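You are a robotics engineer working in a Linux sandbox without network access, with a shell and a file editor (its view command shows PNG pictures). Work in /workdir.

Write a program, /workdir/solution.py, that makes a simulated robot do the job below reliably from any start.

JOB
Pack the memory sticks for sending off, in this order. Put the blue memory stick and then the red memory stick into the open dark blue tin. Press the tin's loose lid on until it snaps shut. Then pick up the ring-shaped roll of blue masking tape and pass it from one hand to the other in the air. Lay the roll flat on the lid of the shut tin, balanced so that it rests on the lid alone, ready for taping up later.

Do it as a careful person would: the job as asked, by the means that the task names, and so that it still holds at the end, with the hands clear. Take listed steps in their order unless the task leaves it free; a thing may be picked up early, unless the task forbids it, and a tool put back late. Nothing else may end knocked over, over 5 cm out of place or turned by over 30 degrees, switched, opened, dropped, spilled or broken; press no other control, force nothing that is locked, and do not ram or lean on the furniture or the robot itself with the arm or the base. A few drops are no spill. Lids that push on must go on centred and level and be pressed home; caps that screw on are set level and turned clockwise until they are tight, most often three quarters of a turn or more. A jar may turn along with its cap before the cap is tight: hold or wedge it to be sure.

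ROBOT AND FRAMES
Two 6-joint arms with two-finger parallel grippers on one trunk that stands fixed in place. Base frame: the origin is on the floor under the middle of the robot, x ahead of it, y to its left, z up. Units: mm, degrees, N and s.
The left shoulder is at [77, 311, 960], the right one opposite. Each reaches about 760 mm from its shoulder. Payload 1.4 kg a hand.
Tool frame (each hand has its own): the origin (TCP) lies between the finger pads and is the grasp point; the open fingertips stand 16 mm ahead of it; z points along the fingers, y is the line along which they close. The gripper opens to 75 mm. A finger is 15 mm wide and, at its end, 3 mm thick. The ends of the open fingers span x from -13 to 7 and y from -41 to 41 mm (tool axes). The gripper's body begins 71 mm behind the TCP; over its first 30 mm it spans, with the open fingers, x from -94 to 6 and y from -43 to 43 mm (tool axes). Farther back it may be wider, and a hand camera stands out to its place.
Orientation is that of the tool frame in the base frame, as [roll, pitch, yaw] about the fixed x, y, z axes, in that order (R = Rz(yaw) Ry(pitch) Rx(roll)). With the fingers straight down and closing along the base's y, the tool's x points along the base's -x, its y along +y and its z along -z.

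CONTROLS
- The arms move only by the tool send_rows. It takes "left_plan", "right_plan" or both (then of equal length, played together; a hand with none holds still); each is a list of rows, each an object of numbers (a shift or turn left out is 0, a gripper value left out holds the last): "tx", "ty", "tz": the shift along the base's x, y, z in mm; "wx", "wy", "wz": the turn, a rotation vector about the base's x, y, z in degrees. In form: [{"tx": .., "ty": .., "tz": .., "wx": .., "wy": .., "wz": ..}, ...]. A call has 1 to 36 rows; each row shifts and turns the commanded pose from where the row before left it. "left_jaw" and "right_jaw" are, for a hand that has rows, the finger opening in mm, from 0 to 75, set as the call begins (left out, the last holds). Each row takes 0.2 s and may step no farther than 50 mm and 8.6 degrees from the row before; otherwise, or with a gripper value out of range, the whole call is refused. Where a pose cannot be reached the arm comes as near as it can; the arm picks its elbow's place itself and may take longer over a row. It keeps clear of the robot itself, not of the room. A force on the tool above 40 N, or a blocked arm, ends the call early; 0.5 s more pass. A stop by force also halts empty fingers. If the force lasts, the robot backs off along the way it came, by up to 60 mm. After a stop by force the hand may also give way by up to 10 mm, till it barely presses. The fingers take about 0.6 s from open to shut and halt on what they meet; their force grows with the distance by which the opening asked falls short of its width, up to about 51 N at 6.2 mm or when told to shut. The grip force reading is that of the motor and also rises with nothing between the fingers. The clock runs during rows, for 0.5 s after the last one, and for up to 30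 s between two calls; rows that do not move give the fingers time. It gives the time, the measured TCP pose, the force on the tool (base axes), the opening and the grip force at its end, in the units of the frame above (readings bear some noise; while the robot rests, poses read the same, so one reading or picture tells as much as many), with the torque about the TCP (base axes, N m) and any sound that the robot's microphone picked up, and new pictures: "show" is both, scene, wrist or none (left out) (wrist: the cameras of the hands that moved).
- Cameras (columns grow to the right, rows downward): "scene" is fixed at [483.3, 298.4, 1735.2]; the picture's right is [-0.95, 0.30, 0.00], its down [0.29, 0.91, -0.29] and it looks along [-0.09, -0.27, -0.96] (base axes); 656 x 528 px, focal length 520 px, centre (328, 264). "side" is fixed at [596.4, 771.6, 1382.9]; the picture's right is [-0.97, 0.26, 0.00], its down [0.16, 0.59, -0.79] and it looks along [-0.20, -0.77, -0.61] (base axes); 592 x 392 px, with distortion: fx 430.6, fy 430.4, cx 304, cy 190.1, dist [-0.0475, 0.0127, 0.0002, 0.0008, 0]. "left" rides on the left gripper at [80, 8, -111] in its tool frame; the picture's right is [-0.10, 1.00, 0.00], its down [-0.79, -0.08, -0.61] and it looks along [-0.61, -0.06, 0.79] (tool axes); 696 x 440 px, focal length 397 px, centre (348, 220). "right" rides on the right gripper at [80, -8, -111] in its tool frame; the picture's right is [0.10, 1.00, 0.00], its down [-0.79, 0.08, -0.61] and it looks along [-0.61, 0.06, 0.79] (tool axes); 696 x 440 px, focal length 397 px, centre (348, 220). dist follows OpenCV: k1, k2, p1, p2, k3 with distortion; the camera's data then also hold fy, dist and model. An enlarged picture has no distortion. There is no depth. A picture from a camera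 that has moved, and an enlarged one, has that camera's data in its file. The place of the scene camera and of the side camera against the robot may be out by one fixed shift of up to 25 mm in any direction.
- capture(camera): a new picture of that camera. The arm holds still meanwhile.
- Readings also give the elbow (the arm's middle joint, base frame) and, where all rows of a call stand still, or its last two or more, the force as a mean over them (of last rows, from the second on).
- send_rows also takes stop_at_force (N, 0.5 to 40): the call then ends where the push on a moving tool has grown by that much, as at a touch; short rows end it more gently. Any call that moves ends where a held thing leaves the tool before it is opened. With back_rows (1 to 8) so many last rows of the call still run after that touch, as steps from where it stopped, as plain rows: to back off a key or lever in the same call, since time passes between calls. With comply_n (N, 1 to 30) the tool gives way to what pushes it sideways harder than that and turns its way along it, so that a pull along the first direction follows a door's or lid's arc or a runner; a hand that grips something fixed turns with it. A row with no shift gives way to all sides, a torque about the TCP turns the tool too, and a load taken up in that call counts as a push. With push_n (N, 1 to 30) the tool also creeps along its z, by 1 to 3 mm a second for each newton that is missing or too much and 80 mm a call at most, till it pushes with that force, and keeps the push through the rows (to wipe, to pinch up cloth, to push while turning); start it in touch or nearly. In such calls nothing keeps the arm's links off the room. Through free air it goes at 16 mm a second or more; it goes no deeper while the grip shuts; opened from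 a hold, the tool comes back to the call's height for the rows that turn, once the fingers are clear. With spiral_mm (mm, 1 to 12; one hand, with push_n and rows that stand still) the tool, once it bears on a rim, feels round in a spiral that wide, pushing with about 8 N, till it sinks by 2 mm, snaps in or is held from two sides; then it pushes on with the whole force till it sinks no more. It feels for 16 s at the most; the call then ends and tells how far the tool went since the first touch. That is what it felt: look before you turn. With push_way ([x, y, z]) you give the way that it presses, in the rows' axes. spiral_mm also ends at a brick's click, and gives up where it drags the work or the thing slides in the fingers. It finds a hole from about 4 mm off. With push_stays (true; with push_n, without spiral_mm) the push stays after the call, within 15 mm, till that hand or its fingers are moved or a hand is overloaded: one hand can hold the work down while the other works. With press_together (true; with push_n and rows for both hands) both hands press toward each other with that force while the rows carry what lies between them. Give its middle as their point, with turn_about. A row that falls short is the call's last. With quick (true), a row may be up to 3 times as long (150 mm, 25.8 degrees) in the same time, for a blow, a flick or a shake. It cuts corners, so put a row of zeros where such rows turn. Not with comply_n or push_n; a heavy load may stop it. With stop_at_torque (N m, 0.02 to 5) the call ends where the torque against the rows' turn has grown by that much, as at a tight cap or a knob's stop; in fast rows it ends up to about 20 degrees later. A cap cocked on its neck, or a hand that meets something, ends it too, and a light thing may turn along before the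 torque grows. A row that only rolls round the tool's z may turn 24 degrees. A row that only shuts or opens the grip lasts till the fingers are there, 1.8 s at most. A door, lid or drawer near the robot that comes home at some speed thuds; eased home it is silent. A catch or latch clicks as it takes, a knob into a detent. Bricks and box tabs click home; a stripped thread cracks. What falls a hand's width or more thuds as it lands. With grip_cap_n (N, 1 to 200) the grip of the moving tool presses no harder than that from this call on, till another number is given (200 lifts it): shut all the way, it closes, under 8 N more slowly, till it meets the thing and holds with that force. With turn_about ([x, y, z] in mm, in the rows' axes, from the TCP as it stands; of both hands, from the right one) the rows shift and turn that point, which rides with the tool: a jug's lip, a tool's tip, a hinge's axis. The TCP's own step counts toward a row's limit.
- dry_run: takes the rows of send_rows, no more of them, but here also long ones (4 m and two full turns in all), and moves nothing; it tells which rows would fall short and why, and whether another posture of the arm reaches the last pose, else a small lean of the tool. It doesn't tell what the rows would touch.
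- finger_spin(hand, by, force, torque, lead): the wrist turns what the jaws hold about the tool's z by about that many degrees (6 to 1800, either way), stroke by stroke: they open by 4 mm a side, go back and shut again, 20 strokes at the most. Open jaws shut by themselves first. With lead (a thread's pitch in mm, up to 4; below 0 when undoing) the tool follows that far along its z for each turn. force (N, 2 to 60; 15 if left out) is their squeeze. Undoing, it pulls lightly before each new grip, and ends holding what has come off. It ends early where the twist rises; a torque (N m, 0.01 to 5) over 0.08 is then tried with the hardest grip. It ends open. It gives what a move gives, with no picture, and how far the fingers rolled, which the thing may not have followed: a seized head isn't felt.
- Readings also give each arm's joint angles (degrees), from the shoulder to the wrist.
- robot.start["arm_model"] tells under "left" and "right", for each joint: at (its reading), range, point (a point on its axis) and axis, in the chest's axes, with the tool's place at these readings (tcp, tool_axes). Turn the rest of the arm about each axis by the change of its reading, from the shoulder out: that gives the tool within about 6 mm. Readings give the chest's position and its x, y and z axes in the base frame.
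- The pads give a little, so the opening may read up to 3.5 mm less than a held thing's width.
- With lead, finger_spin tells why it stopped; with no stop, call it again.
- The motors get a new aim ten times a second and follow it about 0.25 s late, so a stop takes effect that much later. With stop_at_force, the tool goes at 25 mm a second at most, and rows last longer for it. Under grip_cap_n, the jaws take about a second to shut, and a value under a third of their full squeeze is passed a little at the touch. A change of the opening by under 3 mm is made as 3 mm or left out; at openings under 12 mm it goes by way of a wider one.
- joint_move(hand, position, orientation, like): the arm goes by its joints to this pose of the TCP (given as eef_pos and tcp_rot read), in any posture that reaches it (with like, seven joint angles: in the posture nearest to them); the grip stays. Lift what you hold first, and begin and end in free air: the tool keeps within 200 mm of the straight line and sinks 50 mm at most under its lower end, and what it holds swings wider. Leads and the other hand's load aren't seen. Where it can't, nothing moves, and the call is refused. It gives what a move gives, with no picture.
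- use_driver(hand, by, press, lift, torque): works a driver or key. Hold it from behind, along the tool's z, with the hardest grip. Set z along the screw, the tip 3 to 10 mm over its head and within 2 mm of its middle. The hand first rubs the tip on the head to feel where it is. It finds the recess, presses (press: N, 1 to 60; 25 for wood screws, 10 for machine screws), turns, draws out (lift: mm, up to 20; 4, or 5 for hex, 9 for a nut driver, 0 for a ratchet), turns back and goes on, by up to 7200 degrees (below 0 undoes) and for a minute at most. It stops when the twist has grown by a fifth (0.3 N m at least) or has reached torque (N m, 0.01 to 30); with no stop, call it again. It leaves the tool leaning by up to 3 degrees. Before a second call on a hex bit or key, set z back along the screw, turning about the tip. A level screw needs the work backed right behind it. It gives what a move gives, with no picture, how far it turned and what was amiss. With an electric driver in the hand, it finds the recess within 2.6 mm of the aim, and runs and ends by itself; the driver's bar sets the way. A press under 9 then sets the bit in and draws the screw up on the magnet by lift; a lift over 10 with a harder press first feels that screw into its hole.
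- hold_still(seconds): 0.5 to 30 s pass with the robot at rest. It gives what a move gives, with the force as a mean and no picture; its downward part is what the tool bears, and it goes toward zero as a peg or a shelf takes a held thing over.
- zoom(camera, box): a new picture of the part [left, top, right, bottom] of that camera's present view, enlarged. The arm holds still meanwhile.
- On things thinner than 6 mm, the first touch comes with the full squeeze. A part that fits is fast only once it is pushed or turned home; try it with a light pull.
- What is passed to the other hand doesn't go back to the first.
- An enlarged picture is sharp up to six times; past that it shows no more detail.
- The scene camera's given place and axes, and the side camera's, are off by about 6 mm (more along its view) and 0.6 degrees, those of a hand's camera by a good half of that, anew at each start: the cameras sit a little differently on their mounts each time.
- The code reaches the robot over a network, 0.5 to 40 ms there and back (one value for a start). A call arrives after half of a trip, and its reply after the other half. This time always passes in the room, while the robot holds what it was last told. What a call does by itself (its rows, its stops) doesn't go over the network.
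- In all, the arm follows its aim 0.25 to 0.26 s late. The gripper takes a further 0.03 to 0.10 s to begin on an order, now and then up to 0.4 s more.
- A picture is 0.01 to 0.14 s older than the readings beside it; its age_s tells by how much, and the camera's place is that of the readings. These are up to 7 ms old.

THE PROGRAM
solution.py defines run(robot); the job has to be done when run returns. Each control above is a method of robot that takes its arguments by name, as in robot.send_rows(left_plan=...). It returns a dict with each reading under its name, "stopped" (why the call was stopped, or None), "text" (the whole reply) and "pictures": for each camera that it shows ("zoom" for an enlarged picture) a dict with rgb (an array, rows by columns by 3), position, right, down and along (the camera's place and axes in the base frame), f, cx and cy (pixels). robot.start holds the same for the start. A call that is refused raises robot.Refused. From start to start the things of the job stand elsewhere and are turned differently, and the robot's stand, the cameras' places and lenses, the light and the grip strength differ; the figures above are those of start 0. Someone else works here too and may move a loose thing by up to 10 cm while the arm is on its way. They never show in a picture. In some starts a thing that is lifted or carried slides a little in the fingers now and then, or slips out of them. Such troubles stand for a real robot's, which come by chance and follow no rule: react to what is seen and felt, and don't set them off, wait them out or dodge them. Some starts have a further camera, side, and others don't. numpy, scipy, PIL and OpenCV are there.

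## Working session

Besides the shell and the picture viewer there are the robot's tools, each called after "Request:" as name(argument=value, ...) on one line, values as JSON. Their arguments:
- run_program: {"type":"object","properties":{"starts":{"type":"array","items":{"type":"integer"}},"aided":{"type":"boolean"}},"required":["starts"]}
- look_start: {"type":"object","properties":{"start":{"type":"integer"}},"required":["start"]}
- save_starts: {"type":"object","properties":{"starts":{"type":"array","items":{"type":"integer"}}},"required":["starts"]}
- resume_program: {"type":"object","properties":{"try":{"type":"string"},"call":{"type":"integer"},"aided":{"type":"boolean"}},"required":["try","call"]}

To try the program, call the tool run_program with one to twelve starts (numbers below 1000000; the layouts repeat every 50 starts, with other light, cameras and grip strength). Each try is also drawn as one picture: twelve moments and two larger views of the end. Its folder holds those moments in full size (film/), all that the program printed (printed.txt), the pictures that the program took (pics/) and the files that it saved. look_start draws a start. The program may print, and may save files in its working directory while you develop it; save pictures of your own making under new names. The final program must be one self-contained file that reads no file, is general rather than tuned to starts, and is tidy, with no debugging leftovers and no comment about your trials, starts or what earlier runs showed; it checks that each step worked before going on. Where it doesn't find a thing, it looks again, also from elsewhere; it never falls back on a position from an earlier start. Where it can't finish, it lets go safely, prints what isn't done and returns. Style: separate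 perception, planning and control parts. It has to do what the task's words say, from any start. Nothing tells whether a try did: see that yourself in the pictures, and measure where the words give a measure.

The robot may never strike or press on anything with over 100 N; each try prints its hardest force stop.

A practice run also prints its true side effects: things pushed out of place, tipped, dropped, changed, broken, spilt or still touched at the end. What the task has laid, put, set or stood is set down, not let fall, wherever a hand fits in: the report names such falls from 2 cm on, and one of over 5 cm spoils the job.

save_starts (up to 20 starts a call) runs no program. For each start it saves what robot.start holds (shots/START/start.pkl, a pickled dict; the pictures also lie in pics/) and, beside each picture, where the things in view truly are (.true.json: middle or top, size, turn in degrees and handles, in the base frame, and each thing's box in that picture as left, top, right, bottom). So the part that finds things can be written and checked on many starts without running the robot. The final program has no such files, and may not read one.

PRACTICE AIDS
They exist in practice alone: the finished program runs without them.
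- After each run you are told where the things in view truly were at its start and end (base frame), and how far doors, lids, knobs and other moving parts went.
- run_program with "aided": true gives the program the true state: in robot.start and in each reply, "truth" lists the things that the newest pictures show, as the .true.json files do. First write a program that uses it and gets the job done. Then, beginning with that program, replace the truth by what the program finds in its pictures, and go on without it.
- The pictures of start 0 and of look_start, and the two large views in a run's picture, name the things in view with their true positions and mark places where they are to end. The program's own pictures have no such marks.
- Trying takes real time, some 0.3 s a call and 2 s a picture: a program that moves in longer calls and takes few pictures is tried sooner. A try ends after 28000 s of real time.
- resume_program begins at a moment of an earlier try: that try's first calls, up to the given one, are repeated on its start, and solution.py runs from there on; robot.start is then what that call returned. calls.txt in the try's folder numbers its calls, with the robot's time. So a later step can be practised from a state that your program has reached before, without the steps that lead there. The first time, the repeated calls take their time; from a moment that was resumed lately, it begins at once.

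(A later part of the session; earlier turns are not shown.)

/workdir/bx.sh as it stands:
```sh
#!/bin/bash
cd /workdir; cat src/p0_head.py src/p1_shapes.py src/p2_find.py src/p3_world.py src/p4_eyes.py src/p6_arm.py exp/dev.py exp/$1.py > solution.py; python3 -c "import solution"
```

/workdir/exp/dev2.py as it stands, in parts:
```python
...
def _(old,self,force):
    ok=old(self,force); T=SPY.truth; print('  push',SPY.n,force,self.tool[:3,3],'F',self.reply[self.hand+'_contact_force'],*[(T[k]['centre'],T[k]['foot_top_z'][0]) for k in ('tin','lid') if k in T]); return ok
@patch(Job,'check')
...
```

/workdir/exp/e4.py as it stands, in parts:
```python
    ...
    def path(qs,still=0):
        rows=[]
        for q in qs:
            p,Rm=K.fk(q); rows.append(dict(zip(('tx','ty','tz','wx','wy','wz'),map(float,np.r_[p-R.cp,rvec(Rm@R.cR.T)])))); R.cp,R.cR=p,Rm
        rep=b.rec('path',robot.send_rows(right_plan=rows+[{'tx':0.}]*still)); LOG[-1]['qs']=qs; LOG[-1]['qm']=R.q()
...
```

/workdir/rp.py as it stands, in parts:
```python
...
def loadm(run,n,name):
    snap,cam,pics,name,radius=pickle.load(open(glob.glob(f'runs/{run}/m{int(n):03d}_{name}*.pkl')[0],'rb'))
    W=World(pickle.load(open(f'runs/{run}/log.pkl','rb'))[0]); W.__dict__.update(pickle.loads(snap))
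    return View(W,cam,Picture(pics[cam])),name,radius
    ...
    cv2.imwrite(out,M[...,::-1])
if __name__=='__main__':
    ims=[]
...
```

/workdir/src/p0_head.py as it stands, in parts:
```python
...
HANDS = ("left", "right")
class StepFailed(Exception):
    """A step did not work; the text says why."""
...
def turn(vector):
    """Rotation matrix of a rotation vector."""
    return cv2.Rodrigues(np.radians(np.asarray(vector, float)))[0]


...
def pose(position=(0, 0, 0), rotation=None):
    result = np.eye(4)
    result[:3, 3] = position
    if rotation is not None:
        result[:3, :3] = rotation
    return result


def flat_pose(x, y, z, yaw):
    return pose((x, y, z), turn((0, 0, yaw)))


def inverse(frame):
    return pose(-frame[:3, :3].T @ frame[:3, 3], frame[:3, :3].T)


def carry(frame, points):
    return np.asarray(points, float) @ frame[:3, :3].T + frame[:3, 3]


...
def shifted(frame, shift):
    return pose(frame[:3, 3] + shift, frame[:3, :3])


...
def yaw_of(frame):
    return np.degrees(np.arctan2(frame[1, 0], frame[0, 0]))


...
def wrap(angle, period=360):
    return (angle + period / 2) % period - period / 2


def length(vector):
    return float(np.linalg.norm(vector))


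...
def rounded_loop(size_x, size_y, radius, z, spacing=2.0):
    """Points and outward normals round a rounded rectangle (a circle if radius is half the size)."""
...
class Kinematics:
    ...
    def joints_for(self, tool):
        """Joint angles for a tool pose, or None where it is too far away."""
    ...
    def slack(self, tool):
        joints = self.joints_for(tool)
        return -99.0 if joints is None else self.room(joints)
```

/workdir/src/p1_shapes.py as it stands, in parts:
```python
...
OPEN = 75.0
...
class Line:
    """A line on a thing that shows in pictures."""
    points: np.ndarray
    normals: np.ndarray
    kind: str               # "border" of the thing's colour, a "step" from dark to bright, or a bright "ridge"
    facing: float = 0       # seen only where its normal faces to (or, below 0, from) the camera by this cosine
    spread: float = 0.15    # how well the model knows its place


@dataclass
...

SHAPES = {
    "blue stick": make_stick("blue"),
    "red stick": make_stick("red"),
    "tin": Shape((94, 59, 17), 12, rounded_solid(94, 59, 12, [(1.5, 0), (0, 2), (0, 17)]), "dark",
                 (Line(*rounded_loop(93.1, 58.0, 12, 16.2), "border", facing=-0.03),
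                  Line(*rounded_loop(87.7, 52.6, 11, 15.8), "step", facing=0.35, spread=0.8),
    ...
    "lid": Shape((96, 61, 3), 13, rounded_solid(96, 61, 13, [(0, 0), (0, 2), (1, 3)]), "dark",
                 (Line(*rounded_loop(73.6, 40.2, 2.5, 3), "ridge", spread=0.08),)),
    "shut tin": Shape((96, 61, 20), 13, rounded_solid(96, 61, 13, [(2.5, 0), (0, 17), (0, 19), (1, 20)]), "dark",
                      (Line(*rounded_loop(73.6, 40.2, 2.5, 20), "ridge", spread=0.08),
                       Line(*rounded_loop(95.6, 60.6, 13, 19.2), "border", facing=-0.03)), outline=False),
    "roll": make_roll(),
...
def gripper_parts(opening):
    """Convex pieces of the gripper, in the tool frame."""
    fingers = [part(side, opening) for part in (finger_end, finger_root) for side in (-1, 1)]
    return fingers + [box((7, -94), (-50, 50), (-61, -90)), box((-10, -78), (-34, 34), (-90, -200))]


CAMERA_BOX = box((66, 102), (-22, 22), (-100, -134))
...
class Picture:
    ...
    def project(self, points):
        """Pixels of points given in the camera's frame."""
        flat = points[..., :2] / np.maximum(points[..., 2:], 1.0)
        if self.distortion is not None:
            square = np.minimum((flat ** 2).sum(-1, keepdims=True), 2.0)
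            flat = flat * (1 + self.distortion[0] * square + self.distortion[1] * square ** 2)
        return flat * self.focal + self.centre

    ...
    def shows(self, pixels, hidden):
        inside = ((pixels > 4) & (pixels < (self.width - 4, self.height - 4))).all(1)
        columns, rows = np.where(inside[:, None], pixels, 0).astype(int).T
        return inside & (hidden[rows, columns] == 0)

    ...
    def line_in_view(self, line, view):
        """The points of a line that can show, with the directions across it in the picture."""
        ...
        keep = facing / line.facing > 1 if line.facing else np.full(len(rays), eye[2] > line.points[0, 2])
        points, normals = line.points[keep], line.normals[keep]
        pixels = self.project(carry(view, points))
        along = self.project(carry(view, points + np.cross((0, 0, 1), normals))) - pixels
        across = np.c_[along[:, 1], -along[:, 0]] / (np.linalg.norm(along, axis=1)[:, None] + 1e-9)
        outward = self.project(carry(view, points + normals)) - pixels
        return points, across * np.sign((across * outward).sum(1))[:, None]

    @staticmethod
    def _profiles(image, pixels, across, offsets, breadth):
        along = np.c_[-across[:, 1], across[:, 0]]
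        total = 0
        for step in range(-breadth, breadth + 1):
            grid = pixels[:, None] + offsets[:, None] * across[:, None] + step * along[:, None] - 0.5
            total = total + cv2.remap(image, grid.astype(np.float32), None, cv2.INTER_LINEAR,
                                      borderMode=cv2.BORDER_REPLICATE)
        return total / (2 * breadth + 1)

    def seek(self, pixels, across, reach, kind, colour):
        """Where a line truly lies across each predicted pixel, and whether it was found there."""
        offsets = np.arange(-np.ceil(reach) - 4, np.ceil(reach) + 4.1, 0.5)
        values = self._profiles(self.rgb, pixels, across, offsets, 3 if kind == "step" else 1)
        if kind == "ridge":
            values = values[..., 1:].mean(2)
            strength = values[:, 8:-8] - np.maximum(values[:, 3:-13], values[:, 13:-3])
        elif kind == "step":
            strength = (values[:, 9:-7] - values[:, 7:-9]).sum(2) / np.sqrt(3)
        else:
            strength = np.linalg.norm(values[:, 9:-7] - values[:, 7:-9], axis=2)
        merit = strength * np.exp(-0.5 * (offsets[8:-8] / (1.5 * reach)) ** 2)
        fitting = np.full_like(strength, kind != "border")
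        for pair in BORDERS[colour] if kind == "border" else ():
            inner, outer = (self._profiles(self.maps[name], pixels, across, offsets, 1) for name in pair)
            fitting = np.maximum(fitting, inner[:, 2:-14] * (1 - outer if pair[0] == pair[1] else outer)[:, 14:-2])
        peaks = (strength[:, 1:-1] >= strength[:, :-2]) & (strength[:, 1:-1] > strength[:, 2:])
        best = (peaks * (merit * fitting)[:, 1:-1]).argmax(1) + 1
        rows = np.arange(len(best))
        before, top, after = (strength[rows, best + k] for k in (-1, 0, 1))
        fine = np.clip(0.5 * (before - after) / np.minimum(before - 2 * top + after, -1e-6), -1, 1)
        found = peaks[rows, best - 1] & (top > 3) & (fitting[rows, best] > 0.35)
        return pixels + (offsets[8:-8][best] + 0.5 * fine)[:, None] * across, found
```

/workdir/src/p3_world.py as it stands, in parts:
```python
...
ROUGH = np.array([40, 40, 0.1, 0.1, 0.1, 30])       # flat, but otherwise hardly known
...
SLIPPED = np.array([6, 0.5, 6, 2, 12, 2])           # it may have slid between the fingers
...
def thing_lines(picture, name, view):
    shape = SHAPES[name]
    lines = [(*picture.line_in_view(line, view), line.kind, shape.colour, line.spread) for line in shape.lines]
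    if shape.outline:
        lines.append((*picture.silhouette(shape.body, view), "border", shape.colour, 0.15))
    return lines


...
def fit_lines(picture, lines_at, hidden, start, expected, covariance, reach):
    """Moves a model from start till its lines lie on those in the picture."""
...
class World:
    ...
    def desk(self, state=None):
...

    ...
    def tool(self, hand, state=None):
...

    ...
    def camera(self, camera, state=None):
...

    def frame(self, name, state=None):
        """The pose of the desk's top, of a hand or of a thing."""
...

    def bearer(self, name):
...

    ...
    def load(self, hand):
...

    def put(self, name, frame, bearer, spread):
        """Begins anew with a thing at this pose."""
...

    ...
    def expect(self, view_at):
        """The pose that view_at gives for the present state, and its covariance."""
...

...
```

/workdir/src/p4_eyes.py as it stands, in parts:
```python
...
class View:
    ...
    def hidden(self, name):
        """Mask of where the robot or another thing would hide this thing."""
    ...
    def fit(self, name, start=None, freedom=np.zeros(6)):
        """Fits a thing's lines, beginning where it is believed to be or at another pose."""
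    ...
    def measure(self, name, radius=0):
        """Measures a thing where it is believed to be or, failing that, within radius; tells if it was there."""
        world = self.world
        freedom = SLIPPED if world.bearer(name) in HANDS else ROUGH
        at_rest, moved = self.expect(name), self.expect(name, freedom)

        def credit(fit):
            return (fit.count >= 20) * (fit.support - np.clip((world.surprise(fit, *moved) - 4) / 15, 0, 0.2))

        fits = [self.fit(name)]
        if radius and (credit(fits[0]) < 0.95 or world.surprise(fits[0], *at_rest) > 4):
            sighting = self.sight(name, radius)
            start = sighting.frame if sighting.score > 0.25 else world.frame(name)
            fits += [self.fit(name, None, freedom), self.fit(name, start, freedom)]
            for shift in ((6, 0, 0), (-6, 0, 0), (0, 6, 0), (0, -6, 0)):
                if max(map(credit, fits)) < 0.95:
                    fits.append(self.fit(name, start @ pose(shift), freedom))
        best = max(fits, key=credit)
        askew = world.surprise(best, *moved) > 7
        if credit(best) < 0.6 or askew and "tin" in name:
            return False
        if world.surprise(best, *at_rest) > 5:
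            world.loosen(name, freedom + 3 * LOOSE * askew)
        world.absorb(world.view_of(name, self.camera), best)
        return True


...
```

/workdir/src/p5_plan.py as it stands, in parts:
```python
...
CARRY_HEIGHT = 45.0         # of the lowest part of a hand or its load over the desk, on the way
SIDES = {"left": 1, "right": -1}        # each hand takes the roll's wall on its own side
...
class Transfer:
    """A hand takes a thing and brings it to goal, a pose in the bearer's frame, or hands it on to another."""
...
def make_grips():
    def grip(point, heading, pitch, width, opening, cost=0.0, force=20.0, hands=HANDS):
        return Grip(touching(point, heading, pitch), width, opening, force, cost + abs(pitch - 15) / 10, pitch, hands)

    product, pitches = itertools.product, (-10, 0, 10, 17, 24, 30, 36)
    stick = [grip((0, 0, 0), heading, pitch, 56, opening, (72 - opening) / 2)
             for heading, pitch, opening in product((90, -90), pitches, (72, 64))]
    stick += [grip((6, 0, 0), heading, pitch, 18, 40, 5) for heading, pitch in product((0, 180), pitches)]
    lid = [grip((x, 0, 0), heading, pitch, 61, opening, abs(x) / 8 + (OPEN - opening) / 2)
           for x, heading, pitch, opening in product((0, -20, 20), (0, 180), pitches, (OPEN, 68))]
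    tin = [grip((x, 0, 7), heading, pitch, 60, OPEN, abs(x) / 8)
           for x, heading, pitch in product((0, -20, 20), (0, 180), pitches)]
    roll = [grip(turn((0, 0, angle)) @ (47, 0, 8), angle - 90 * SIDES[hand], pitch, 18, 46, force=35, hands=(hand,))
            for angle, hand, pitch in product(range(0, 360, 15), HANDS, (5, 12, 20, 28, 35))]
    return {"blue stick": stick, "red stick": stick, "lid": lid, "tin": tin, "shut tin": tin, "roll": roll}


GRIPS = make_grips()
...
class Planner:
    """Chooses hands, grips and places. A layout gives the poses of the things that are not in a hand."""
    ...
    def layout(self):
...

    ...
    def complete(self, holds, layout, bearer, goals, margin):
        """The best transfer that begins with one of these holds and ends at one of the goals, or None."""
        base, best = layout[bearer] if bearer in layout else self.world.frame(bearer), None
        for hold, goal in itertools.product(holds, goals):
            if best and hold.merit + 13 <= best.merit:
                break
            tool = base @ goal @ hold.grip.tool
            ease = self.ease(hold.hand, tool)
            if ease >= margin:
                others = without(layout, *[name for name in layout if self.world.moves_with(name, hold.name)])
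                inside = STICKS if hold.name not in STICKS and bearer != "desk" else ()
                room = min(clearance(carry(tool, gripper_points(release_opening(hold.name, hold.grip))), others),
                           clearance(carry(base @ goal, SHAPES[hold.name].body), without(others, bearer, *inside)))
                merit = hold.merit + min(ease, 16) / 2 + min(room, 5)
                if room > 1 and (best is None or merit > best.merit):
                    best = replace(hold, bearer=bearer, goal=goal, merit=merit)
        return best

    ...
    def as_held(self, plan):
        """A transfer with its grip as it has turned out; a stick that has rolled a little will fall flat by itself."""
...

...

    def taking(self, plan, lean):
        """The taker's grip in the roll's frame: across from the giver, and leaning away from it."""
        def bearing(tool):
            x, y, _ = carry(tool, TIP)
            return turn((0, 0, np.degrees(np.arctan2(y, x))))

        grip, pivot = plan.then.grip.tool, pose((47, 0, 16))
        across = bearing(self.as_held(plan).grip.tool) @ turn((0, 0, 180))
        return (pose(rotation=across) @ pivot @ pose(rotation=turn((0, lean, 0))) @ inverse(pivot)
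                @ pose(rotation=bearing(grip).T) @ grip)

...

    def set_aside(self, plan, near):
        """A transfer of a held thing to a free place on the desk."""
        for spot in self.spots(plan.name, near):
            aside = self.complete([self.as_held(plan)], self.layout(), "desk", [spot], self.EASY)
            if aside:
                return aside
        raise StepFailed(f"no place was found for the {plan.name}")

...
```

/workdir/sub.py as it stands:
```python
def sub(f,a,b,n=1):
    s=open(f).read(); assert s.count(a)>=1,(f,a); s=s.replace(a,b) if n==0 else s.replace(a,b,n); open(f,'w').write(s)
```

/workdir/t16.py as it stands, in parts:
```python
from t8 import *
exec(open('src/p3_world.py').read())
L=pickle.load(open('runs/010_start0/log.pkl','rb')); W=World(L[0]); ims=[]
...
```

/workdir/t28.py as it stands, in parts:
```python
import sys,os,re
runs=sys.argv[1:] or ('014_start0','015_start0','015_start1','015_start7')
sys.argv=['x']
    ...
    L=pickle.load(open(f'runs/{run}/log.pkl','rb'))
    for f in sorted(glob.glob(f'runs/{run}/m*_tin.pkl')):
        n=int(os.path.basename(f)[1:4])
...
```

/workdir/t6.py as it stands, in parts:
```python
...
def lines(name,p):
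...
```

```bash
cd /workdir && cat > t31.py <<'E'
# bundle-like calibration of the lid's printed lines: residuals of band edges / outline after ridge-only fit
from rp import *
import os
np.set_printoptions(precision=2)
ridge=SHAPES['lid'].lines[0]
res={}
for f in sorted(glob.glob('runs/01[3459]*/m*_lid.pkl')):
    run=f.split('/')[1]; n=int(os.path.basename(f)[1:4])
    if run.startswith('013') and n%3: continue
    try: V,name,radius=loadm(run,n,'lid')
    except Exception as e: continue
    W=V.world; P=V.picture
    if V.camera not in HANDS: continue
    try:
        V.measure('lid',radius)
        ex,cov=V.expect('lid',np.array([2,2,2,2,2,2.])); hid=V.hidden('lid')
    except Exception as e: print(f,e); continue
    ft=fit_lines(P,lambda v:[(*P.line_in_view(ridge,v),'ridge','dark',0.02)],hid,ex,ex,cov,6)
    if ft.support<0.93: continue
    eye=inverse(ft.view)[:3,3]
    def probe(key,pts,nrm,kind,colour,k=0):
        pts=np.array(pts,float); nr=np.tile(nrm,(len(pts),1)).astype(float)
        p,ac=P.line_in_view(Line(pts,nr,kind),ft.view); px=P.project(carry(ft.view,p))
        t,found=P.seek(px,ac,4,kind,colour); found&=P.shows(px,hid)
        if found.sum()<4: return
        sc=((P.project(carry(ft.view,p+nr))-px)*ac).sum(1)
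        res.setdefault(key,[]).append((np.median((((t-px)*ac).sum(1)/sc)[found]),found.mean(),k,W.bearer('lid')=='desk'))
    ys=np.linspace(-15,15,16); xs=np.linspace(-39,-27,7)
    probe('band x0',[(-39.95,y,3) for y in ys],(-1,0,0),'border','red')
    probe('band x1',[(-25.45,y,3) for y in ys],(1,0,0),'border','red')
    for s in (-1,1):
        probe(f'band y{s}',[(x,24*s,3) for x in xs],(0,s,0),'border','red')
        probe(f'side {s}',[(x,30.2*s,3) for x in np.linspace(-34,34,35)],(0,s,0),'border','dark',(30.2-s*eye[1])/(eye[2]-3))
        probe(f'ridge y{s}',[(x,20.1*s,3) for x in np.linspace(-30,30,31)],(0,s,0),'ridge','dark')
        probe(f'ridge x{s}',[(36.8*s,y,3) for y in ys],(s,0,0),'ridge','dark')
    probe('far',[(46.5,y,3) for y in ys],(1,0,0),'border','dark',(48-eye[0])/(eye[2]-3))
for k,v in res.items():
    a=np.array(v); print(k,len(a),'median %.2f sd %.2f found %.2f'%(np.median(a[:,0]),a[:,0].std(),a[:,1].mean()), np.polyfit(a[:,2],a[:,0],1) if a[:,2].any() else '', 'desk %.2f held %.2f'%(np.median(a[a[:,3]>0,0]),np.median(a[a[:,3]==0,0])))
E
python3 t31.py
```

```text
band x0 117 median 0.35 sd 0.26 found 1.00  desk 0.41 held 0.34
band x1 117 median -0.05 sd 0.07 found 1.00  desk -0.00 held -0.08
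band y-1 117 median 0.16 sd 0.05 found 1.00  desk 0.18 held 0.16
side -1 116 median 0.11 sd 0.34 found 0.68 [-2.06  0.67] desk 0.13 held 0.08
ridge y-1 117 median -0.01 sd 0.01 found 1.00  desk -0.03 held -0.01
ridge x-1 117 median -0.02 sd 0.01 found 1.00  desk -0.03 held -0.02
band y1 117 median 0.31 sd 0.11 found 1.00  desk 0.36 held 0.28
side 1 117 median -0.07 sd 0.26 found 0.72 [-1.51  0.58] desk 0.05 held -0.08
ridge y1 117 median -0.02 sd 0.01 found 1.00  desk -0.03 held -0.02
ridge x1 117 median -0.03 sd 0.03 found 0.99  desk -0.03 held -0.03
far 98 median 0.19 sd 0.36 found 0.98 [-0.62  1.19] desk 0.24 held 0.11
```

```bash
cd /workdir && cp -r src src_bak5 && python3 - <<'E'
from sub import sub
f='src/p1_shapes.py'
sub(f,'''    spread: float = 0.15    # how well the model knows its place
''','''    spread: float = 0.15    # how well the model knows its place
    colour: str = ""        # inside a border, if not the thing's own
''')
sub(f,'''SHAPES = {
''','''def lid_print(z):
    """The white frame and the red band that are printed on the lid."""
    band, normals = rounded_loop(14.8, 48.5, 0.1, z)
    straight = np.abs(normals).max(1) == 1
    return (Line(*rounded_loop(73.6, 40.2, 2.5, z), "ridge", spread=0.03),
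            Line(band[straight] - (32.9, 0, 0), normals[straight], "border", spread=0.2, colour="red"))


SHAPES = {
''')
sub(f,'''                 (Line(*rounded_loop(73.6, 40.2, 2.5, 3), "ridge", spread=0.08),)),''','''                 lid_print(3), outline=False),''')
sub(f,'''                      (Line(*rounded_loop(73.6, 40.2, 2.5, 20), "ridge", spread=0.08),
                       Line(*rounded_loop(95.6, 60.6, 13, 19.2), "border", facing=-0.03)), outline=False),''','''                      (*lid_print(20), Line(*rounded_loop(95.6, 60.6, 13, 19.2), "border", facing=-0.03, spread=0.3)),
                      outline=False),''')
f='src/p3_world.py'
sub(f,'''    lines = [(*picture.line_in_view(line, view), line.kind, shape.colour, line.spread) for line in shape.lines]''',
'''    lines = [(*picture.line_in_view(line, view), line.kind, line.colour or shape.colour, line.spread)
             for line in shape.lines]''')
E
cat > t32.py <<'E'
# lid-minus-tin error against truth for scales of the lid's print
import sys,os,re
sys.argv=['x']
exec(open('rp.py').read().split("if __name__")[0])
np.set_printoptions(precision=2)
runs=('014_start0','015_start0','015_start1','015_start7','019_start0','019_start1','019_start7','019_start12')
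base=[l.points.copy() for l in SHAPES['lid'].lines]; items=[]
for run in runs:
    L=pickle.load(open(f'runs/{run}/log.pkl','rb'))
    for f in sorted(glob.glob(f'runs/{run}/m*_tin.pkl')):
        n=int(os.path.basename(f)[1:4])
        if 'shut' in f or not os.path.exists(f.replace('_tin','_lid')): continue
        if run=='019_start12' and 90<n<180: continue
        V,name,r=loadm(run,n,'tin'); W=V.world
        T={t['name']:t for t in L[n]['truth']}
        if 'tin lid' not in T or 'tin' not in T or W.bearer('lid') not in HANDS: continue
        cam=W.camera(V.camera); lid=W.frame('lid')
        lc=np.array(T['tin lid']['centre']); lc[2]=np.mean(T['tin lid']['foot_top_z'])
        tc=np.array(T['tin']['centre']); tc[2]=758.5
        est=W.frame('tin'); R=turn((0,0,wrap(yaw_of(est)-T['tin']['yaw'],180)))
        P=V.picture; view=inverse(cam)@est
        ft=fit_lines(P,lambda v:thing_lines(P,'tin',v),V.hidden('tin'),view,view,np.diag([5,5,5,.5,.5,.5])**2.,10)
        items.append((run,n,V,cam,cam@ft.view,R@(lc-tc),V.hidden('lid'),inverse(cam)@lid,ft.support))
for s in (1,0.99,0.98):
    for l,b in zip(SHAPES['lid'].lines,base): l.points=b*(s,s,1)
    out={0:[],1:[]}
    for run,n,V,cam,tin,true,hid,view,ts in items:
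        P=V.picture; f=fit_lines(P,lambda v:thing_lines(P,'lid',v),hid,view,view,np.diag([3,3,3,2,2,2])**2.,10)
        err=carry(cam@f.view,(0,0,1.5))-carry(tin,(0,0,8.5))-true
        eye=carry(inverse(tin),cam[:3,3]); rel=tin[:3,:3].T@err*(np.sign(eye[0]),1,1)
        out[int(abs(eye[1])>40)].append([*rel,f.support,ts])
        if s==0.99: print(run,n,rel,round(f.support,2),round(ts,2),eye.round())
    for k in out: a=np.array(out[k]); print(s,['hover','beside'][k],len(a),np.median(a,0),a.std(0))
E
python3 t32.py
```

```text
1 hover 46 [-1.36 -0.09 -0.78  1.    0.98] [1.41 1.84 2.26 0.07 0.18]
1 beside 15 [-1.8  -2.14 -2.22  1.    0.98] [3.58 2.46 1.93 0.02 0.1 ]
014_start0 187 [-4.5  -6.42 -4.93] 1.0 0.98 [-172.   75.  125.]
014_start0 191 [0.3  0.36 0.04] 1.0 0.98 [-124.   -4.  120.]
014_start0 194 [-0.16  0.57 -0.05] 1.0 1.0 [-123.   -8.  119.]
014_start0 197 [-0.34 -0.25  0.45] 1.0 1.0 [-122.   -8.  117.]
015_start0 86 [-0.69 -3.01 -2.12] 1.0 1.0 [-162.   76.  143.]
015_start0 90 [ 1.95 -1.1   5.58] 1.0 1.0 [-113.  -10.  135.]
015_start0 93 [ 1.36 -1.19  4.7 ] 1.0 1.0 [-113.  -10.  132.]
015_start0 96 [-0.48 -1.4  -1.  ] 1.0 1.0 [-109.  -12.  132.]
015_start0 99 [-1.   -0.33 -0.6 ] 1.0 1.0 [-109.  -10.  131.]
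015_start0 102 [ 1.81 -1.65  4.18] 1.0 1.0 [-114.   -9.  131.]
015_start0 130 [-0.42 -2.23 -0.57] 1.0 0.98 [-159.   73.  145.]
015_start0 134 [ 1.8  -1.03  4.27] 1.0 1.0 [-115.   -9.  131.]
015_start0 137 [-0.96 -0.35 -0.1 ] 1.0 0.98 [-111.  -10.  134.]
015_start0 140 [-0.36  2.21 -0.05] 1.0 1.0 [-111.   -6.  129.]
015_start0 151 [ 0.05 -1.4   0.83] 1.0 0.99 [-155.   74.  145.]
015_start0 155 [ 1.72 -0.41  3.76] 1.0 1.0 [-117.   -9.  128.]
015_start0 166 [-0.69 -0.75 -0.16] 1.0 1.0 [-158.   73.  142.]
015_start0 170 [-0.79  0.43  0.33] 1.0 0.98 [-114.   -9.  124.]
015_start0 173 [-1.18 -0.15 -0.2 ] 1.0 1.0 [-116.  -10.  118.]
015_start0 176 [-0.9   0.38  0.11] 1.0 1.0 [-113.  -11.  124.]
015_start0 179 [-0.81 -0.29 -0.5 ] 1.0 1.0 [-113.  -11.  122.]
015_start0 182 [-0.69 -0.21 -0.59] 1.0 0.98 [-115.  -10.  123.]
015_start1 150 [-13.2   -7.14  -7.05] 1.0 0.65 [-166.   71.  112.]
015_start1 154 [ 0.71 -7.73  0.98] 1.0 0.68 [-131.   -8.  108.]
015_start1 165 [-4.43 -7.61 -2.76] 1.0 0.77 [-177.   80.  102.]
015_start1 169 [-4.65 -1.38 -1.86] 1.0 0.57 [-128.    3.   92.]
015_start1 200 [-4.58 -4.96 -2.24] 1.0 0.96 [-170.   73.  125.]
015_start1 204 [ 0.15 -0.8   1.21] 1.0 0.95 [-123.   -3.  122.]
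015_start1 207 [2.1  0.35 4.89] 1.0 0.98 [-125.   -7.  115.]
015_start1 210 [ 0.11 -1.05  0.15] 1.0 0.92 [-119.  -10.  118.]
015_start1 213 [-0.77 -0.9   0.08] 1.0 1.0 [-120.   -9.  122.]
015_start1 216 [1.6  0.22 3.86] 1.0 1.0 [-125.  -10.  118.]
015_start7 96 [-0.71 -2.24 -1.19] 0.99 1.0 [-153.   76.  140.]
015_start7 100 [ 0.65 -1.27  0.09] 1.0 0.0 [-105.   -8.  124.]
015_start7 103 [-0.42  0.37 -1.28] 1.0 1.0 [-105.   -7.  123.]
015_start7 106 [-0.96 -0.19 -1.47] 1.0 1.0 [-105.   -6.  123.]
015_start7 109 [-0.14  1.49 -0.46] 1.0 1.0 [-105.   -8.  124.]
015_start7 112 [-0.05  1.29 -0.83] 1.0 0.95 [-105.   -7.  123.]
015_start7 123 [ 1.35 -1.95 -0.59] 1.0 0.98 [-147.   76.  140.]
015_start7 127 [-0.65  0.05 -0.17] 1.0 1.0 [-102.   -9.  121.]
015_start7 130 [-0.33  0.14  0.06] 1.0 0.97 [-100.  -10.  130.]
015_start7 133 [-0.08  0.    0.01] 1.0 1.0 [-100.   -9.  130.]
015_start7 136 [-0.21 -0.1  -0.3 ] 1.0 1.0 [-101.   -8.  129.]
015_start7 139 [-0.44 -0.46 -0.69] 1.0 0.97 [-100.   -9.  130.]
019_start0 75 [-0.31 -1.62 -1.62] 1.0 0.98 [-158.   75.  142.]
019_start0 78 [-4.91  7.79 -7.41] 1.0 0.45 [-112.   -1.  126.]
019_start1 82 [-4.38 -5.64 -3.26] 1.0 0.98 [-170.   71.  108.]
019_start1 85 [ 0.13  0.08 -0.37] 1.0 0.91 [-131.  -11.  109.]
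019_start1 88 [1.44 0.12 2.87] 1.0 0.98 [-134.   -7.  105.]
019_start7 61 [-1.31 -1.18 -1.28] 0.99 1.0 [-151.   75.  141.]
019_start7 64 [-2.24 -1.31 -1.71] 1.0 0.91 [-111.   -7.  124.]
019_start7 74 [ 1.16 -0.24  2.35] 1.0 1.0 [-112.   -5.  130.]
019_start12 67 [ 0.79  0.24 -0.01] 0.94 0.97 [-171.   84.  101.]
019_start12 70 [-0.1  -0.12  0.48] 0.79 0.86 [-131.   -2.   88.]
019_start12 73 [-0.74  1.03  0.62] 0.78 0.9 [-132.   -1.   86.]
019_start12 78 [-0.48  0.39  0.3 ] 0.79 0.84 [-131.   -1.   85.]
019_start12 83 [-0.23 -1.41  2.1 ] 0.64 0.76 [-131.   -1.   89.]
019_start12 193 [ 0.05 -0.82 -0.81] 1.0 0.98 [-152.   81.  137.]
019_start12 196 [ 0.59  2.14 -0.54] 1.0 0.93 [-108.   -1.  127.]
019_start12 201 [0.96 0.75 1.43] 1.0 0.92 [-108.   -0.  126.]
019_start12 204 [ 1.8  -0.93  4.34] 1.0 0.91 [-110.   -5.  130.]
0.99 hover 46 [-0.18 -0.17  0.07  1.    0.98] [1.41 1.84 2.26 0.07 0.18]
0.99 beside 15 [-0.69 -2.23 -1.28  1.    0.98] [3.54 2.46 1.97 0.02 0.1 ]
0.98 hover 46 [ 0.95 -0.27  0.91  1.    0.98] [1.41 1.84 2.27 0.07 0.18]
0.98 beside 15 [ 0.44 -2.32 -0.34  1.    0.98] [3.48 2.47 2.01 0.02 0.1 ]
```

```bash
cd /workdir && python3 - <<'E'
from sub import sub
f='src/p1_shapes.py'
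sub(f,'rounded_loop(14.8, 48.5, 0.1, z)','rounded_loop(14.65, 48.0, 0.1, z)')
sub(f,'rounded_loop(73.6, 40.2, 2.5, z)','rounded_loop(72.85, 39.8, 2.5, z)')
sub(f,'(32.9, 0, 0)','(32.55, 0, 0)')
f='src/p4_eyes.py'
sub(f,'''        freedom = SLIPPED if world.bearer(name) in HANDS else ROUGH
''','''        held = world.bearer(name) in HANDS
        freedom = SLIPPED if held else ROUGH
''')
sub(f,'''            fits += [self.fit(name, None, freedom), self.fit(name, start, freedom)]
            for shift in ((6, 0, 0), (-6, 0, 0), (0, 6, 0), (0, -6, 0)):
                if max(map(credit, fits)) < 0.95:
                    fits.append(self.fit(name, start @ pose(shift), freedom))
''','''            starts = [None, start] + [start @ pose(shift) for shift in ((6, 0, 0), (-6, 0, 0), (0, 6, 0), (0, -6, 0))]
            if held:
                starts += [shifted(world.frame(name), world.frame(world.bearer(name))[:3, :3] @ (x, 0, z))
                           for x in (0, -6, 6) for z in (5, -5, 10, -10, 15)]
            for start in starts:
                fits.append(self.fit(name, start, freedom))
                if max(map(credit, fits)) > 0.95 and len(fits) > 2:
                    break
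''')
E
python3 rp.py 019_start7 122:roll 119:roll 019_start12/93:lid 019_start12/73:lid 019_start12/132:lid 019_start12/184:lid
```

```text
122:roll roll plain 0.18 52 surprise 5.0 1.6 [ 0.  -0.1 -0.1  0.   0.2  0. ] sd [0.1 0.1 0.2 0.1 1.3 0.5]
   sight 0.27 [-14.6   3.    0.1   0.    0.    0. ] 0.26 61 surprise 47.8 3.0
   -> True [16.6 45.3 37.4] -89 31.0
119:roll roll plain 0.19 52 surprise 2.8 2.2 [ 0.  -0.  -0.   0.   0.   0.3] sd [0.  0.  0.1 0.  0.7 0.2]
   sight 0.53 [-8.4  1.3  0.1  0.   0.   0. ] 0.33 96 surprise 101.6 7.1
   -> True [12.8 45.7 30.7] -89 31.4
93:lid lid plain 0.37 63 surprise 6.9 5.5 [  4.5 -13.4  10.2   1.8   5.4  -1.1] sd [0.5 3.5 3.5 6.9 1.3 1.2]
   sight 0.23 [  1.5   5.6  -0.   -0.2  -0.2 -78.3] 0.28 38 surprise 67.8 43.7
   -> True [ 0.8 -0.1  8.4] -180 36.1
73:lid lid plain 0.76 131 surprise 9.1 5.0 [ 0.4 -1.3  0.5  0.3  0.1 -0. ] sd [0.  0.1 0.3 0.1 0.1 0.1]
   sight 0.33 [-0.5  1.9 -0.  -0.   0.   0.3] 0.76 131 surprise 9.5 4.9
   -> True [ 7.  -0.1 16.2] 180 36.9
132:lid lid plain 0.41 71 surprise 4.8 4.1 [  3.9 -15.6  10.6  -0.2   3.5   0.1] sd [0.7 4.9 4.9 9.7 1.8 1.7]
   sight 0.25 [  2.5   7.7   0.    0.1   0.1 -77.2] 0.34 43 surprise 53.1 28.3
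   -> True [ 0.4 -0.1  8.1] 180 36.6
184:lid lid plain 1.0 172 surprise 1.5 1.0 [-3.8 -0.8 -0.1 -0.7  0.   1.1] sd [4.2 4.6 3.5 0.9 1.8 2.2]
   sight 0.97 [-5.  -0.5  0.   0.   0.   0.5] 1.0 172 surprise 1.5 1.0
   -> True [ 462.9 -133.6    0. ] 1 0.0
```

View /tmp/m.png

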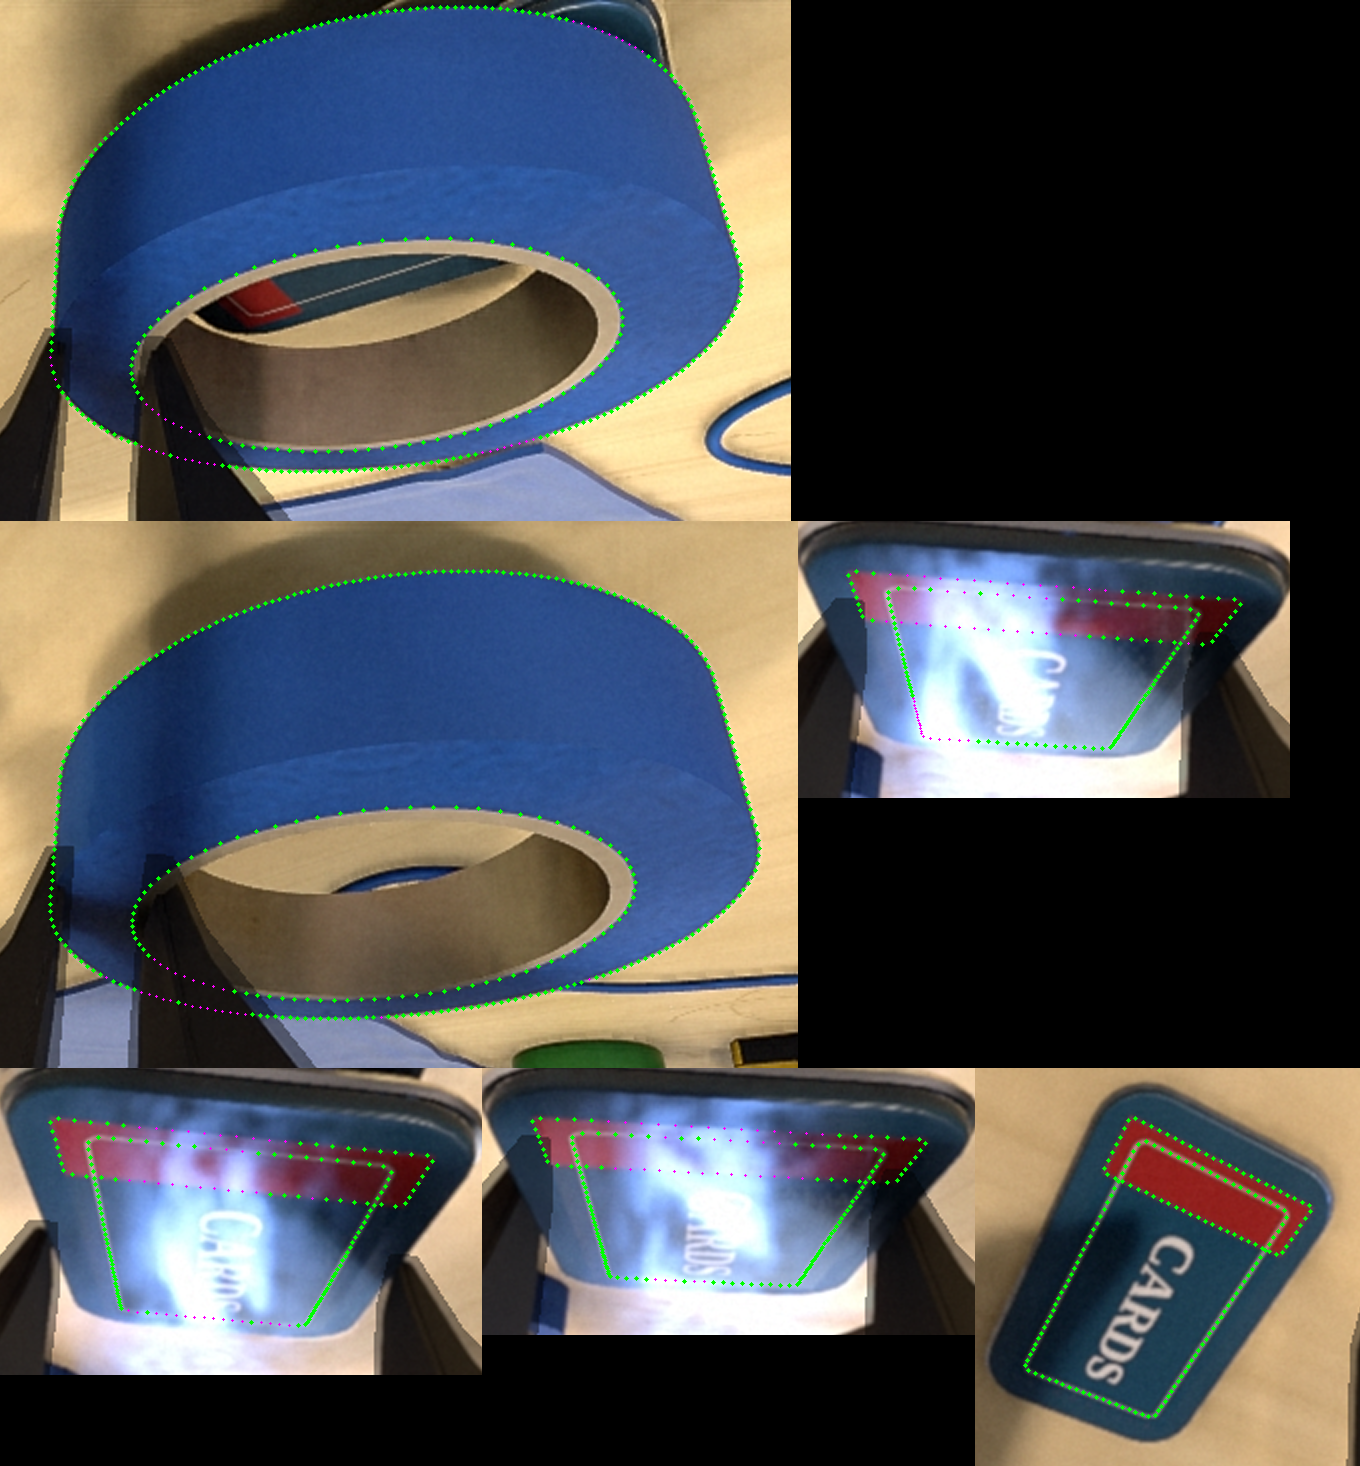

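```bash
cd /workdir && python3 - <<'E'
from sub import sub
f='src/p5_plan.py'
sub(f,'''    lid = [grip((x, 0, 0), heading, pitch, 61, opening, abs(x) / 8 + (OPEN - opening) / 2)
           for x, heading, pitch, opening in product((0, -20, 20), (0, 180), pitches, (OPEN, 68))]
''','''    lid = [grip((x, 0, 0), heading, pitch, 61, opening, abs(x) / 8 + (OPEN - opening) / 2, force=35)
           for x, heading, pitch, opening in product((0, -20, 20), (0, 180), pitches[:-2], (OPEN, 68))]
''')
sub(f,'''    roll = [grip(turn((0, 0, angle)) @ (47, 0, 8), angle - 90 * SIDES[hand], pitch, 18, 46, force=35, hands=(hand,))
            for angle, hand, pitch in product(range(0, 360, 15), HANDS, (5, 12, 20, 28, 35))]
''','''    # The fingers widen on one side only: the tips are set off so that the pads bear evenly on the curved wall.
    roll = [grip(turn((0, 0, heading)) @ (0.35 * (pitch - 25), 47 * SIDES[hand], 7), heading, pitch, 18, 46,
                 force=35, hands=(hand,))
            for heading, hand, pitch in product(range(0, 360, 15), HANDS, (5, 12, 20, 28, 35))]
''')
sub(f,'''                merit = hold.merit + min(ease, 16) / 2 + min(room, 5)
''','''                twist = abs(self.world.joints_for(hold.hand, tool)[5])
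                merit = hold.merit + min(ease, 16) / 2 + min(room, 5) - twist / 60
''')
old=open(f).read()
a=old.index('    def taking(self'); b=old.index('    def set_aside')
new='''    @staticmethod
    def facing_ahead(grip):
        """The turn of the roll that makes a hand on its wall point straight ahead."""
        return pose(rotation=turn((0, 0, np.degrees(np.arctan2(*grip.tool[:2, 1])))))

    def taking(self, plan, lean):
        """The taker's grip in the roll's frame: across from the giver, a little behind it and leaning away."""
        grip, side = plan.then.grip, SIDES[plan.then.hand]
        pivot = pose((0, 47 * side, 16))
        leaned = pivot @ pose((0, 0, -4), turn((-side * lean, 0, 0))) @ inverse(pivot)
        return (inverse(self.facing_ahead(self.as_held(plan).grip)) @ flat_pose(0, 0, 0, side * BETA) @ leaned
                @ self.facing_ahead(grip) @ grip.tool)

    def meeting(self, plan, least_lean):
        """Where the giver holds the roll out, level and low between the arms, and how far the taker leans."""
        world, hands, giving = self.world, (plan.hand, plan.then.hand), self.as_held(plan).grip
        middle = np.mean([arm.base for arm in world.kinematics.values()], axis=0) + (0, 0, world.desk() + CARRY_HEIGHT)
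        for ahead, lean in itertools.product(range(420, 299, -20), least_lean + np.arange(0, 16, 3)):
            ring = pose(middle + (ahead, 0, 0)) @ self.facing_ahead(giving)
            tools = ring @ giving.tool, ring @ self.taking(plan, lean)
            if min(map(world.slack, hands, tools)) > self.EASY:
                if length(np.subtract(*map(world.wrist_as_read, hands, tools))) > self.WRISTS_APART:
                    return tools[0], lean
        raise StepFailed("no place was found to pass the roll")

'''
open(f,'w').write(old[:a]+new+old[b:])
E
cat t17.py | head -30; cat > t33.py <<'E'
import t17
from t17 import *
from scipy.spatial import cKDTree
s,W,T=load(0); P=Planner(W)
lay=P.layout(); lay={'roll':lay['roll'],'shut tin':lay['tin']}
def dense(op):
    pts=[]
    rng=np.random.default_rng(0)
    for part in (*gripper_parts(op),CAMERA_BOX):
        w=rng.dirichlet(np.ones(len(part))*0.08,4000); pts.append(w@part)
    return np.vstack(pts)
A,B=dense(20),dense(46)
for gp,tp in ((5,35),(5,28),(5,20),(12,35),(35,5),(20,20)):
  for beta in (0,10,20,30):
    t17.BETA=beta
    g=[x for x in GRIPS['roll'] if x.pitch==gp and 'left' in x.hands][3]; k=[x for x in GRIPS['roll'] if x.pitch==tp and 'right' in x.hands][5]
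    t=Transfer('roll','left',g,None,None,0,Transfer('roll','right',k,None,None))
    W.put('roll',W.tool('left')@inverse(g.tool),'left',[.1]*6)
    out=[]
    for lean in (0,5,10,15):
        ring=pose((480,0,795))@P.facing_ahead(g); tools=ring@g.tool,ring@P.taking(t,lean)
        gap=cKDTree(carry(tools[0],A)).query(carry(tools[1],B))[0].min()
        out.append(f"l{lean}: w{length(np.subtract(*map(W.wrist_as_read,HANDS,tools))):.0f} gap {gap:.0f} sl {W.slack('left',tools[0]):.0f}/{W.slack('right',tools[1]):.0f}")
    print(gp,tp,'beta',beta,' | '.join(out))
E
python3 t33.py
```

```text
import pickle,sys,json,time
for f in ('p0_head','p1_shapes','p2_find','p3_world','p4_eyes','p5_plan'): exec(open(f'src/{f}.py').read())
np.set_printoptions(precision=1,suppress=True,linewidth=170)
def tname(t):
    n=t['name']
    if n=='memory stick': return 'blue stick' if t['centre'][1]>0 else 'red stick'
    return {'tin':'tin','tin lid':'lid','masking tape':'roll'}.get(n)
def tpose(t): return flat_pose(*t['centre'][:2],750,t['yaw']+(90 if t['name']=='memory stick' else 0))
def load(i):
    s=pickle.load(open(f'shots/{i}/start.pkl','rb'))
    T={tname(t):tpose(t) for c in ('scene','side') for t in json.load(open(f'shots/{i}/pics/000_{c}.true.json'))['things'] if tname(t)}
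    W=World(s)
    for n,F in T.items(): W.put(n,F,'desk',ROUGH)
    return s,W,T
def pitch(g): return round(np.degrees(np.arcsin(-g.tool[2,0])))
if __name__=='__main__':
  for i in range(30):
    s,W,T=load(i); P=Planner(W); L=P.layout(); out=[]; t0=time.time()
    for n in ('blue stick','red stick','lid'):
        t=P.onto_tin(n,L,1.5)
        if t:
            G=L['tin']@t.goal; out.append(f"{t.hand[0]} p{pitch(t.grip):3d} e{P.ease(t.hand,L[n]@t.grip.tool):3.0f}/{P.ease(t.hand,G@t.grip.tool):3.0f} m{t.merit:3.0f}"); L[n]=G
        else: out.append('-'*20)
    L=P.layout(); h=P.holds('tin',L,HANDS,4); r=P.holds('roll',L,HANDS,4)
    print(f"{i:2d} {T['tin'][0,3]:.0f} {T['tin'][1,3]:4.0f} {yaw_of(T['tin']):4.0f}",' | '.join(out),'tin',(h[0][1][0],h[0][2].width,round(h[0][0])) if h else None,'roll',(r[0][1][0],pitch(r[0][2]),round(r[0][0])) if r else None,f'{time.time()-t0:.1f}')
5 35 beta 0 l0: w126 gap 0 sl 14/38 | l5: w138 gap 1 sl 14/40 | l10: w150 gap 7 sl 14/42 | l15: w162 gap 14 sl 14/43
5 35 beta 10 l0: w123 gap 1 sl 14/37 | l5: w135 gap 0 sl 14/39 | l10: w148 gap 4 sl 14/42 | l15: w161 gap 11 sl 14/44
5 35 beta 20 l0: w120 gap 0 sl 14/35 | l5: w132 gap 1 sl 14/38 | l10: w145 gap 2 sl 14/41 | l15: w158 gap 7 sl 14/44
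5 35 beta 30 l0: w115 gap 0 sl 14/32 | l5: w128 gap 1 sl 14/36 | l10: w141 gap 1 sl 14/39 | l15: w155 gap 5 sl 14/42
5 28 beta 0 l0: w114 gap 0 sl 14/34 | l5: w127 gap 1 sl 14/36 | l10: w141 gap 7 sl 14/38 | l15: w154 gap 13 sl 14/40
5 28 beta 10 l0: w112 gap 0 sl 14/33 | l5: w126 gap 0 sl 14/36 | l10: w140 gap 5 sl 14/38 | l15: w154 gap 10 sl 14/41
5 28 beta 20 l0: w110 gap 0 sl 14/32 | l5: w124 gap 0 sl 14/35 | l10: w138 gap 2 sl 14/38 | l15: w152 gap 8 sl 14/41
5 28 beta 30 l0: w106 gap 0 sl 14/30 | l5: w121 gap 0 sl 14/34 | l10: w135 gap 0 sl 14/38 | l15: w150 gap 5 sl 14/41
5 20 beta 0 l0: w103 gap 0 sl 14/28 | l5: w118 gap 0 sl 14/31 | l10: w132 gap 7 sl 14/33 | l15: w147 gap 13 sl 14/35
5 20 beta 10 l0: w103 gap 0 sl 14/28 | l5: w118 gap 0 sl 14/31 | l10: w133 gap 4 sl 14/34 | l15: w148 gap 10 sl 14/37
5 20 beta 20 l0: w102 gap 0 sl 14/28 | l5: w117 gap 0 sl 14/32 | l10: w132 gap 0 sl 14/35 | l15: w148 gap 7 sl 14/38
5 20 beta 30 l0: w100 gap 0 sl 14/27 | l5: w116 gap 0 sl 14/32 | l10: w131 gap 0 sl 14/35 | l15: w146 gap 5 sl 14/39
12 35 beta 0 l0: w115 gap 0 sl 21/38 | l5: w127 gap 0 sl 21/40 | l10: w140 gap 6 sl 21/42 | l15: w153 gap 12 sl 21/43
12 35 beta 10 l0: w110 gap 0 sl 21/37 | l5: w123 gap 0 sl 21/39 | l10: w136 gap 3 sl 21/42 | l15: w150 gap 8 sl 21/44
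12 35 beta 20 l0: w105 gap 0 sl 21/35 | l5: w118 gap 0 sl 21/38 | l10: w132 gap 0 sl 21/41 | l15: w145 gap 5 sl 21/44
12 35 beta 30 l0: w99 gap 0 sl 21/32 | l5: w112 gap 0 sl 21/36 | l10: w126 gap 0 sl 21/39 | l15: w140 gap 2 sl 21/42
35 5 beta 0 l0: w126 gap 1 sl 38/14 | l5: w138 gap 1 sl 38/18 | l10: w150 gap 7 sl 38/21 | l15: w163 gap 14 sl 38/23
35 5 beta 10 l0: w123 gap 0 sl 38/17 | l5: w134 gap 0 sl 38/21 | l10: w145 gap 3 sl 38/24 | l15: w157 gap 10 sl 38/27
35 5 beta 20 l0: w119 gap 0 sl 38/19 | l5: w129 gap 0 sl 38/24 | l10: w139 gap 1 sl 38/27 | l15: w150 gap 6 sl 38/31
35 5 beta 30 l0: w114 gap 1 sl 38/21 | l5: w123 gap 0 sl 38/26 | l10: w132 gap 1 sl 38/30 | l15: w143 gap 2 sl 38/34
20 20 beta 0 l0: w94 gap 0 sl 28/28 | l5: w110 gap 0 sl 28/31 | l10: w125 gap 6 sl 28/33 | l15: w141 gap 12 sl 28/35
20 20 beta 10 l0: w90 gap 0 sl 28/28 | l5: w106 gap 0 sl 28/31 | l10: w121 gap 0 sl 28/34 | l15: w137 gap 6 sl 28/37
20 20 beta 20 l0: w86 gap 0 sl 28/28 | l5: w101 gap 0 sl 28/32 | l10: w116 gap 0 sl 28/35 | l15: w132 gap 1 sl 28/38
20 20 beta 30 l0: w80 gap 0 sl 28/27 | l5: w96 gap 0 sl 28/32 | l10: w111 gap 0 sl 28/35 | l15: w126 gap 0 sl 28/39
```

```bash
cd /workdir && sed -i 's/for beta in (0,10,20,30)/for beta in (-10,-20,-30,-45)/; s/((5,35),(5,28),(5,20),(12,35),(35,5),(20,20))/((5,35),(5,20),(35,5),(20,20))/' t33.py && python3 t33.py
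```

```text
5 35 beta -10 l0: w129 gap 1 sl 14/38 | l5: w139 gap 1 sl 14/39 | l10: w151 gap 9 sl 14/41 | l15: w163 gap 17 sl 14/42
5 35 beta -20 l0: w130 gap 0 sl 14/38 | l5: w140 gap 1 sl 14/38 | l10: w150 gap 4 sl 14/39 | l15: w162 gap 12 sl 14/40
5 35 beta -30 l0: w130 gap 0 sl 14/37 | l5: w139 gap 0 sl 14/37 | l10: w149 gap 1 sl 14/37 | l15: w160 gap 7 sl 14/37
5 35 beta -45 l0: w128 gap 0 sl 14/34 | l5: w136 gap 0 sl 14/33 | l10: w146 gap 0 sl 14/32 | l15: w156 gap 1 sl 14/31
5 20 beta -10 l0: w103 gap 0 sl 14/27 | l5: w116 gap 0 sl 14/29 | l10: w131 gap 1 sl 14/31 | l15: w145 gap 10 sl 14/32
5 20 beta -20 l0: w101 gap 0 sl 14/26 | l5: w115 gap 0 sl 14/27 | l10: w128 gap 0 sl 14/28 | l15: w142 gap 0 sl 14/28
5 20 beta -30 l0: w99 gap 0 sl 14/24 | l5: w112 gap 0 sl 14/24 | l10: w125 gap 0 sl 14/24 | l15: w138 gap 0 sl 14/24
5 20 beta -45 l0: w95 gap 0 sl 14/21 | l5: w106 gap 0 sl 14/19 | l10: w118 gap 0 sl 14/17 | l15: w131 gap 0 sl 14/15
35 5 beta -10 l0: w128 gap 0 sl 38/11 | l5: w141 gap 1 sl 38/14 | l10: w154 gap 7 sl 38/16 | l15: w167 gap 15 sl 38/18
35 5 beta -20 l0: w129 gap 0 sl 38/6 | l5: w143 gap 0 sl 38/8 | l10: w156 gap 3 sl 38/10 | l15: w170 gap 10 sl 38/11Traceback (most recent call last):
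  File "/workdir/t33.py", line 23, in <module>
    out.append(f"l{lean}: w{length(np.subtract(*map(W.wrist_as_read,HANDS,tools))):.0f} gap {gap:.0f} sl {W.slack('left',tools[0]):.0f}/{W.slack('right',tools[1]):.0f}")
                                   ~~~~~~~~~~~^^^^^^^^^^^^^^^^^^^^^^^^^^^^^^^^^^^
  File "<string>", line 157, in wrist_as_read
  File "<string>", line 147, in forward
TypeError: 'NoneType' object is not subscriptable
```

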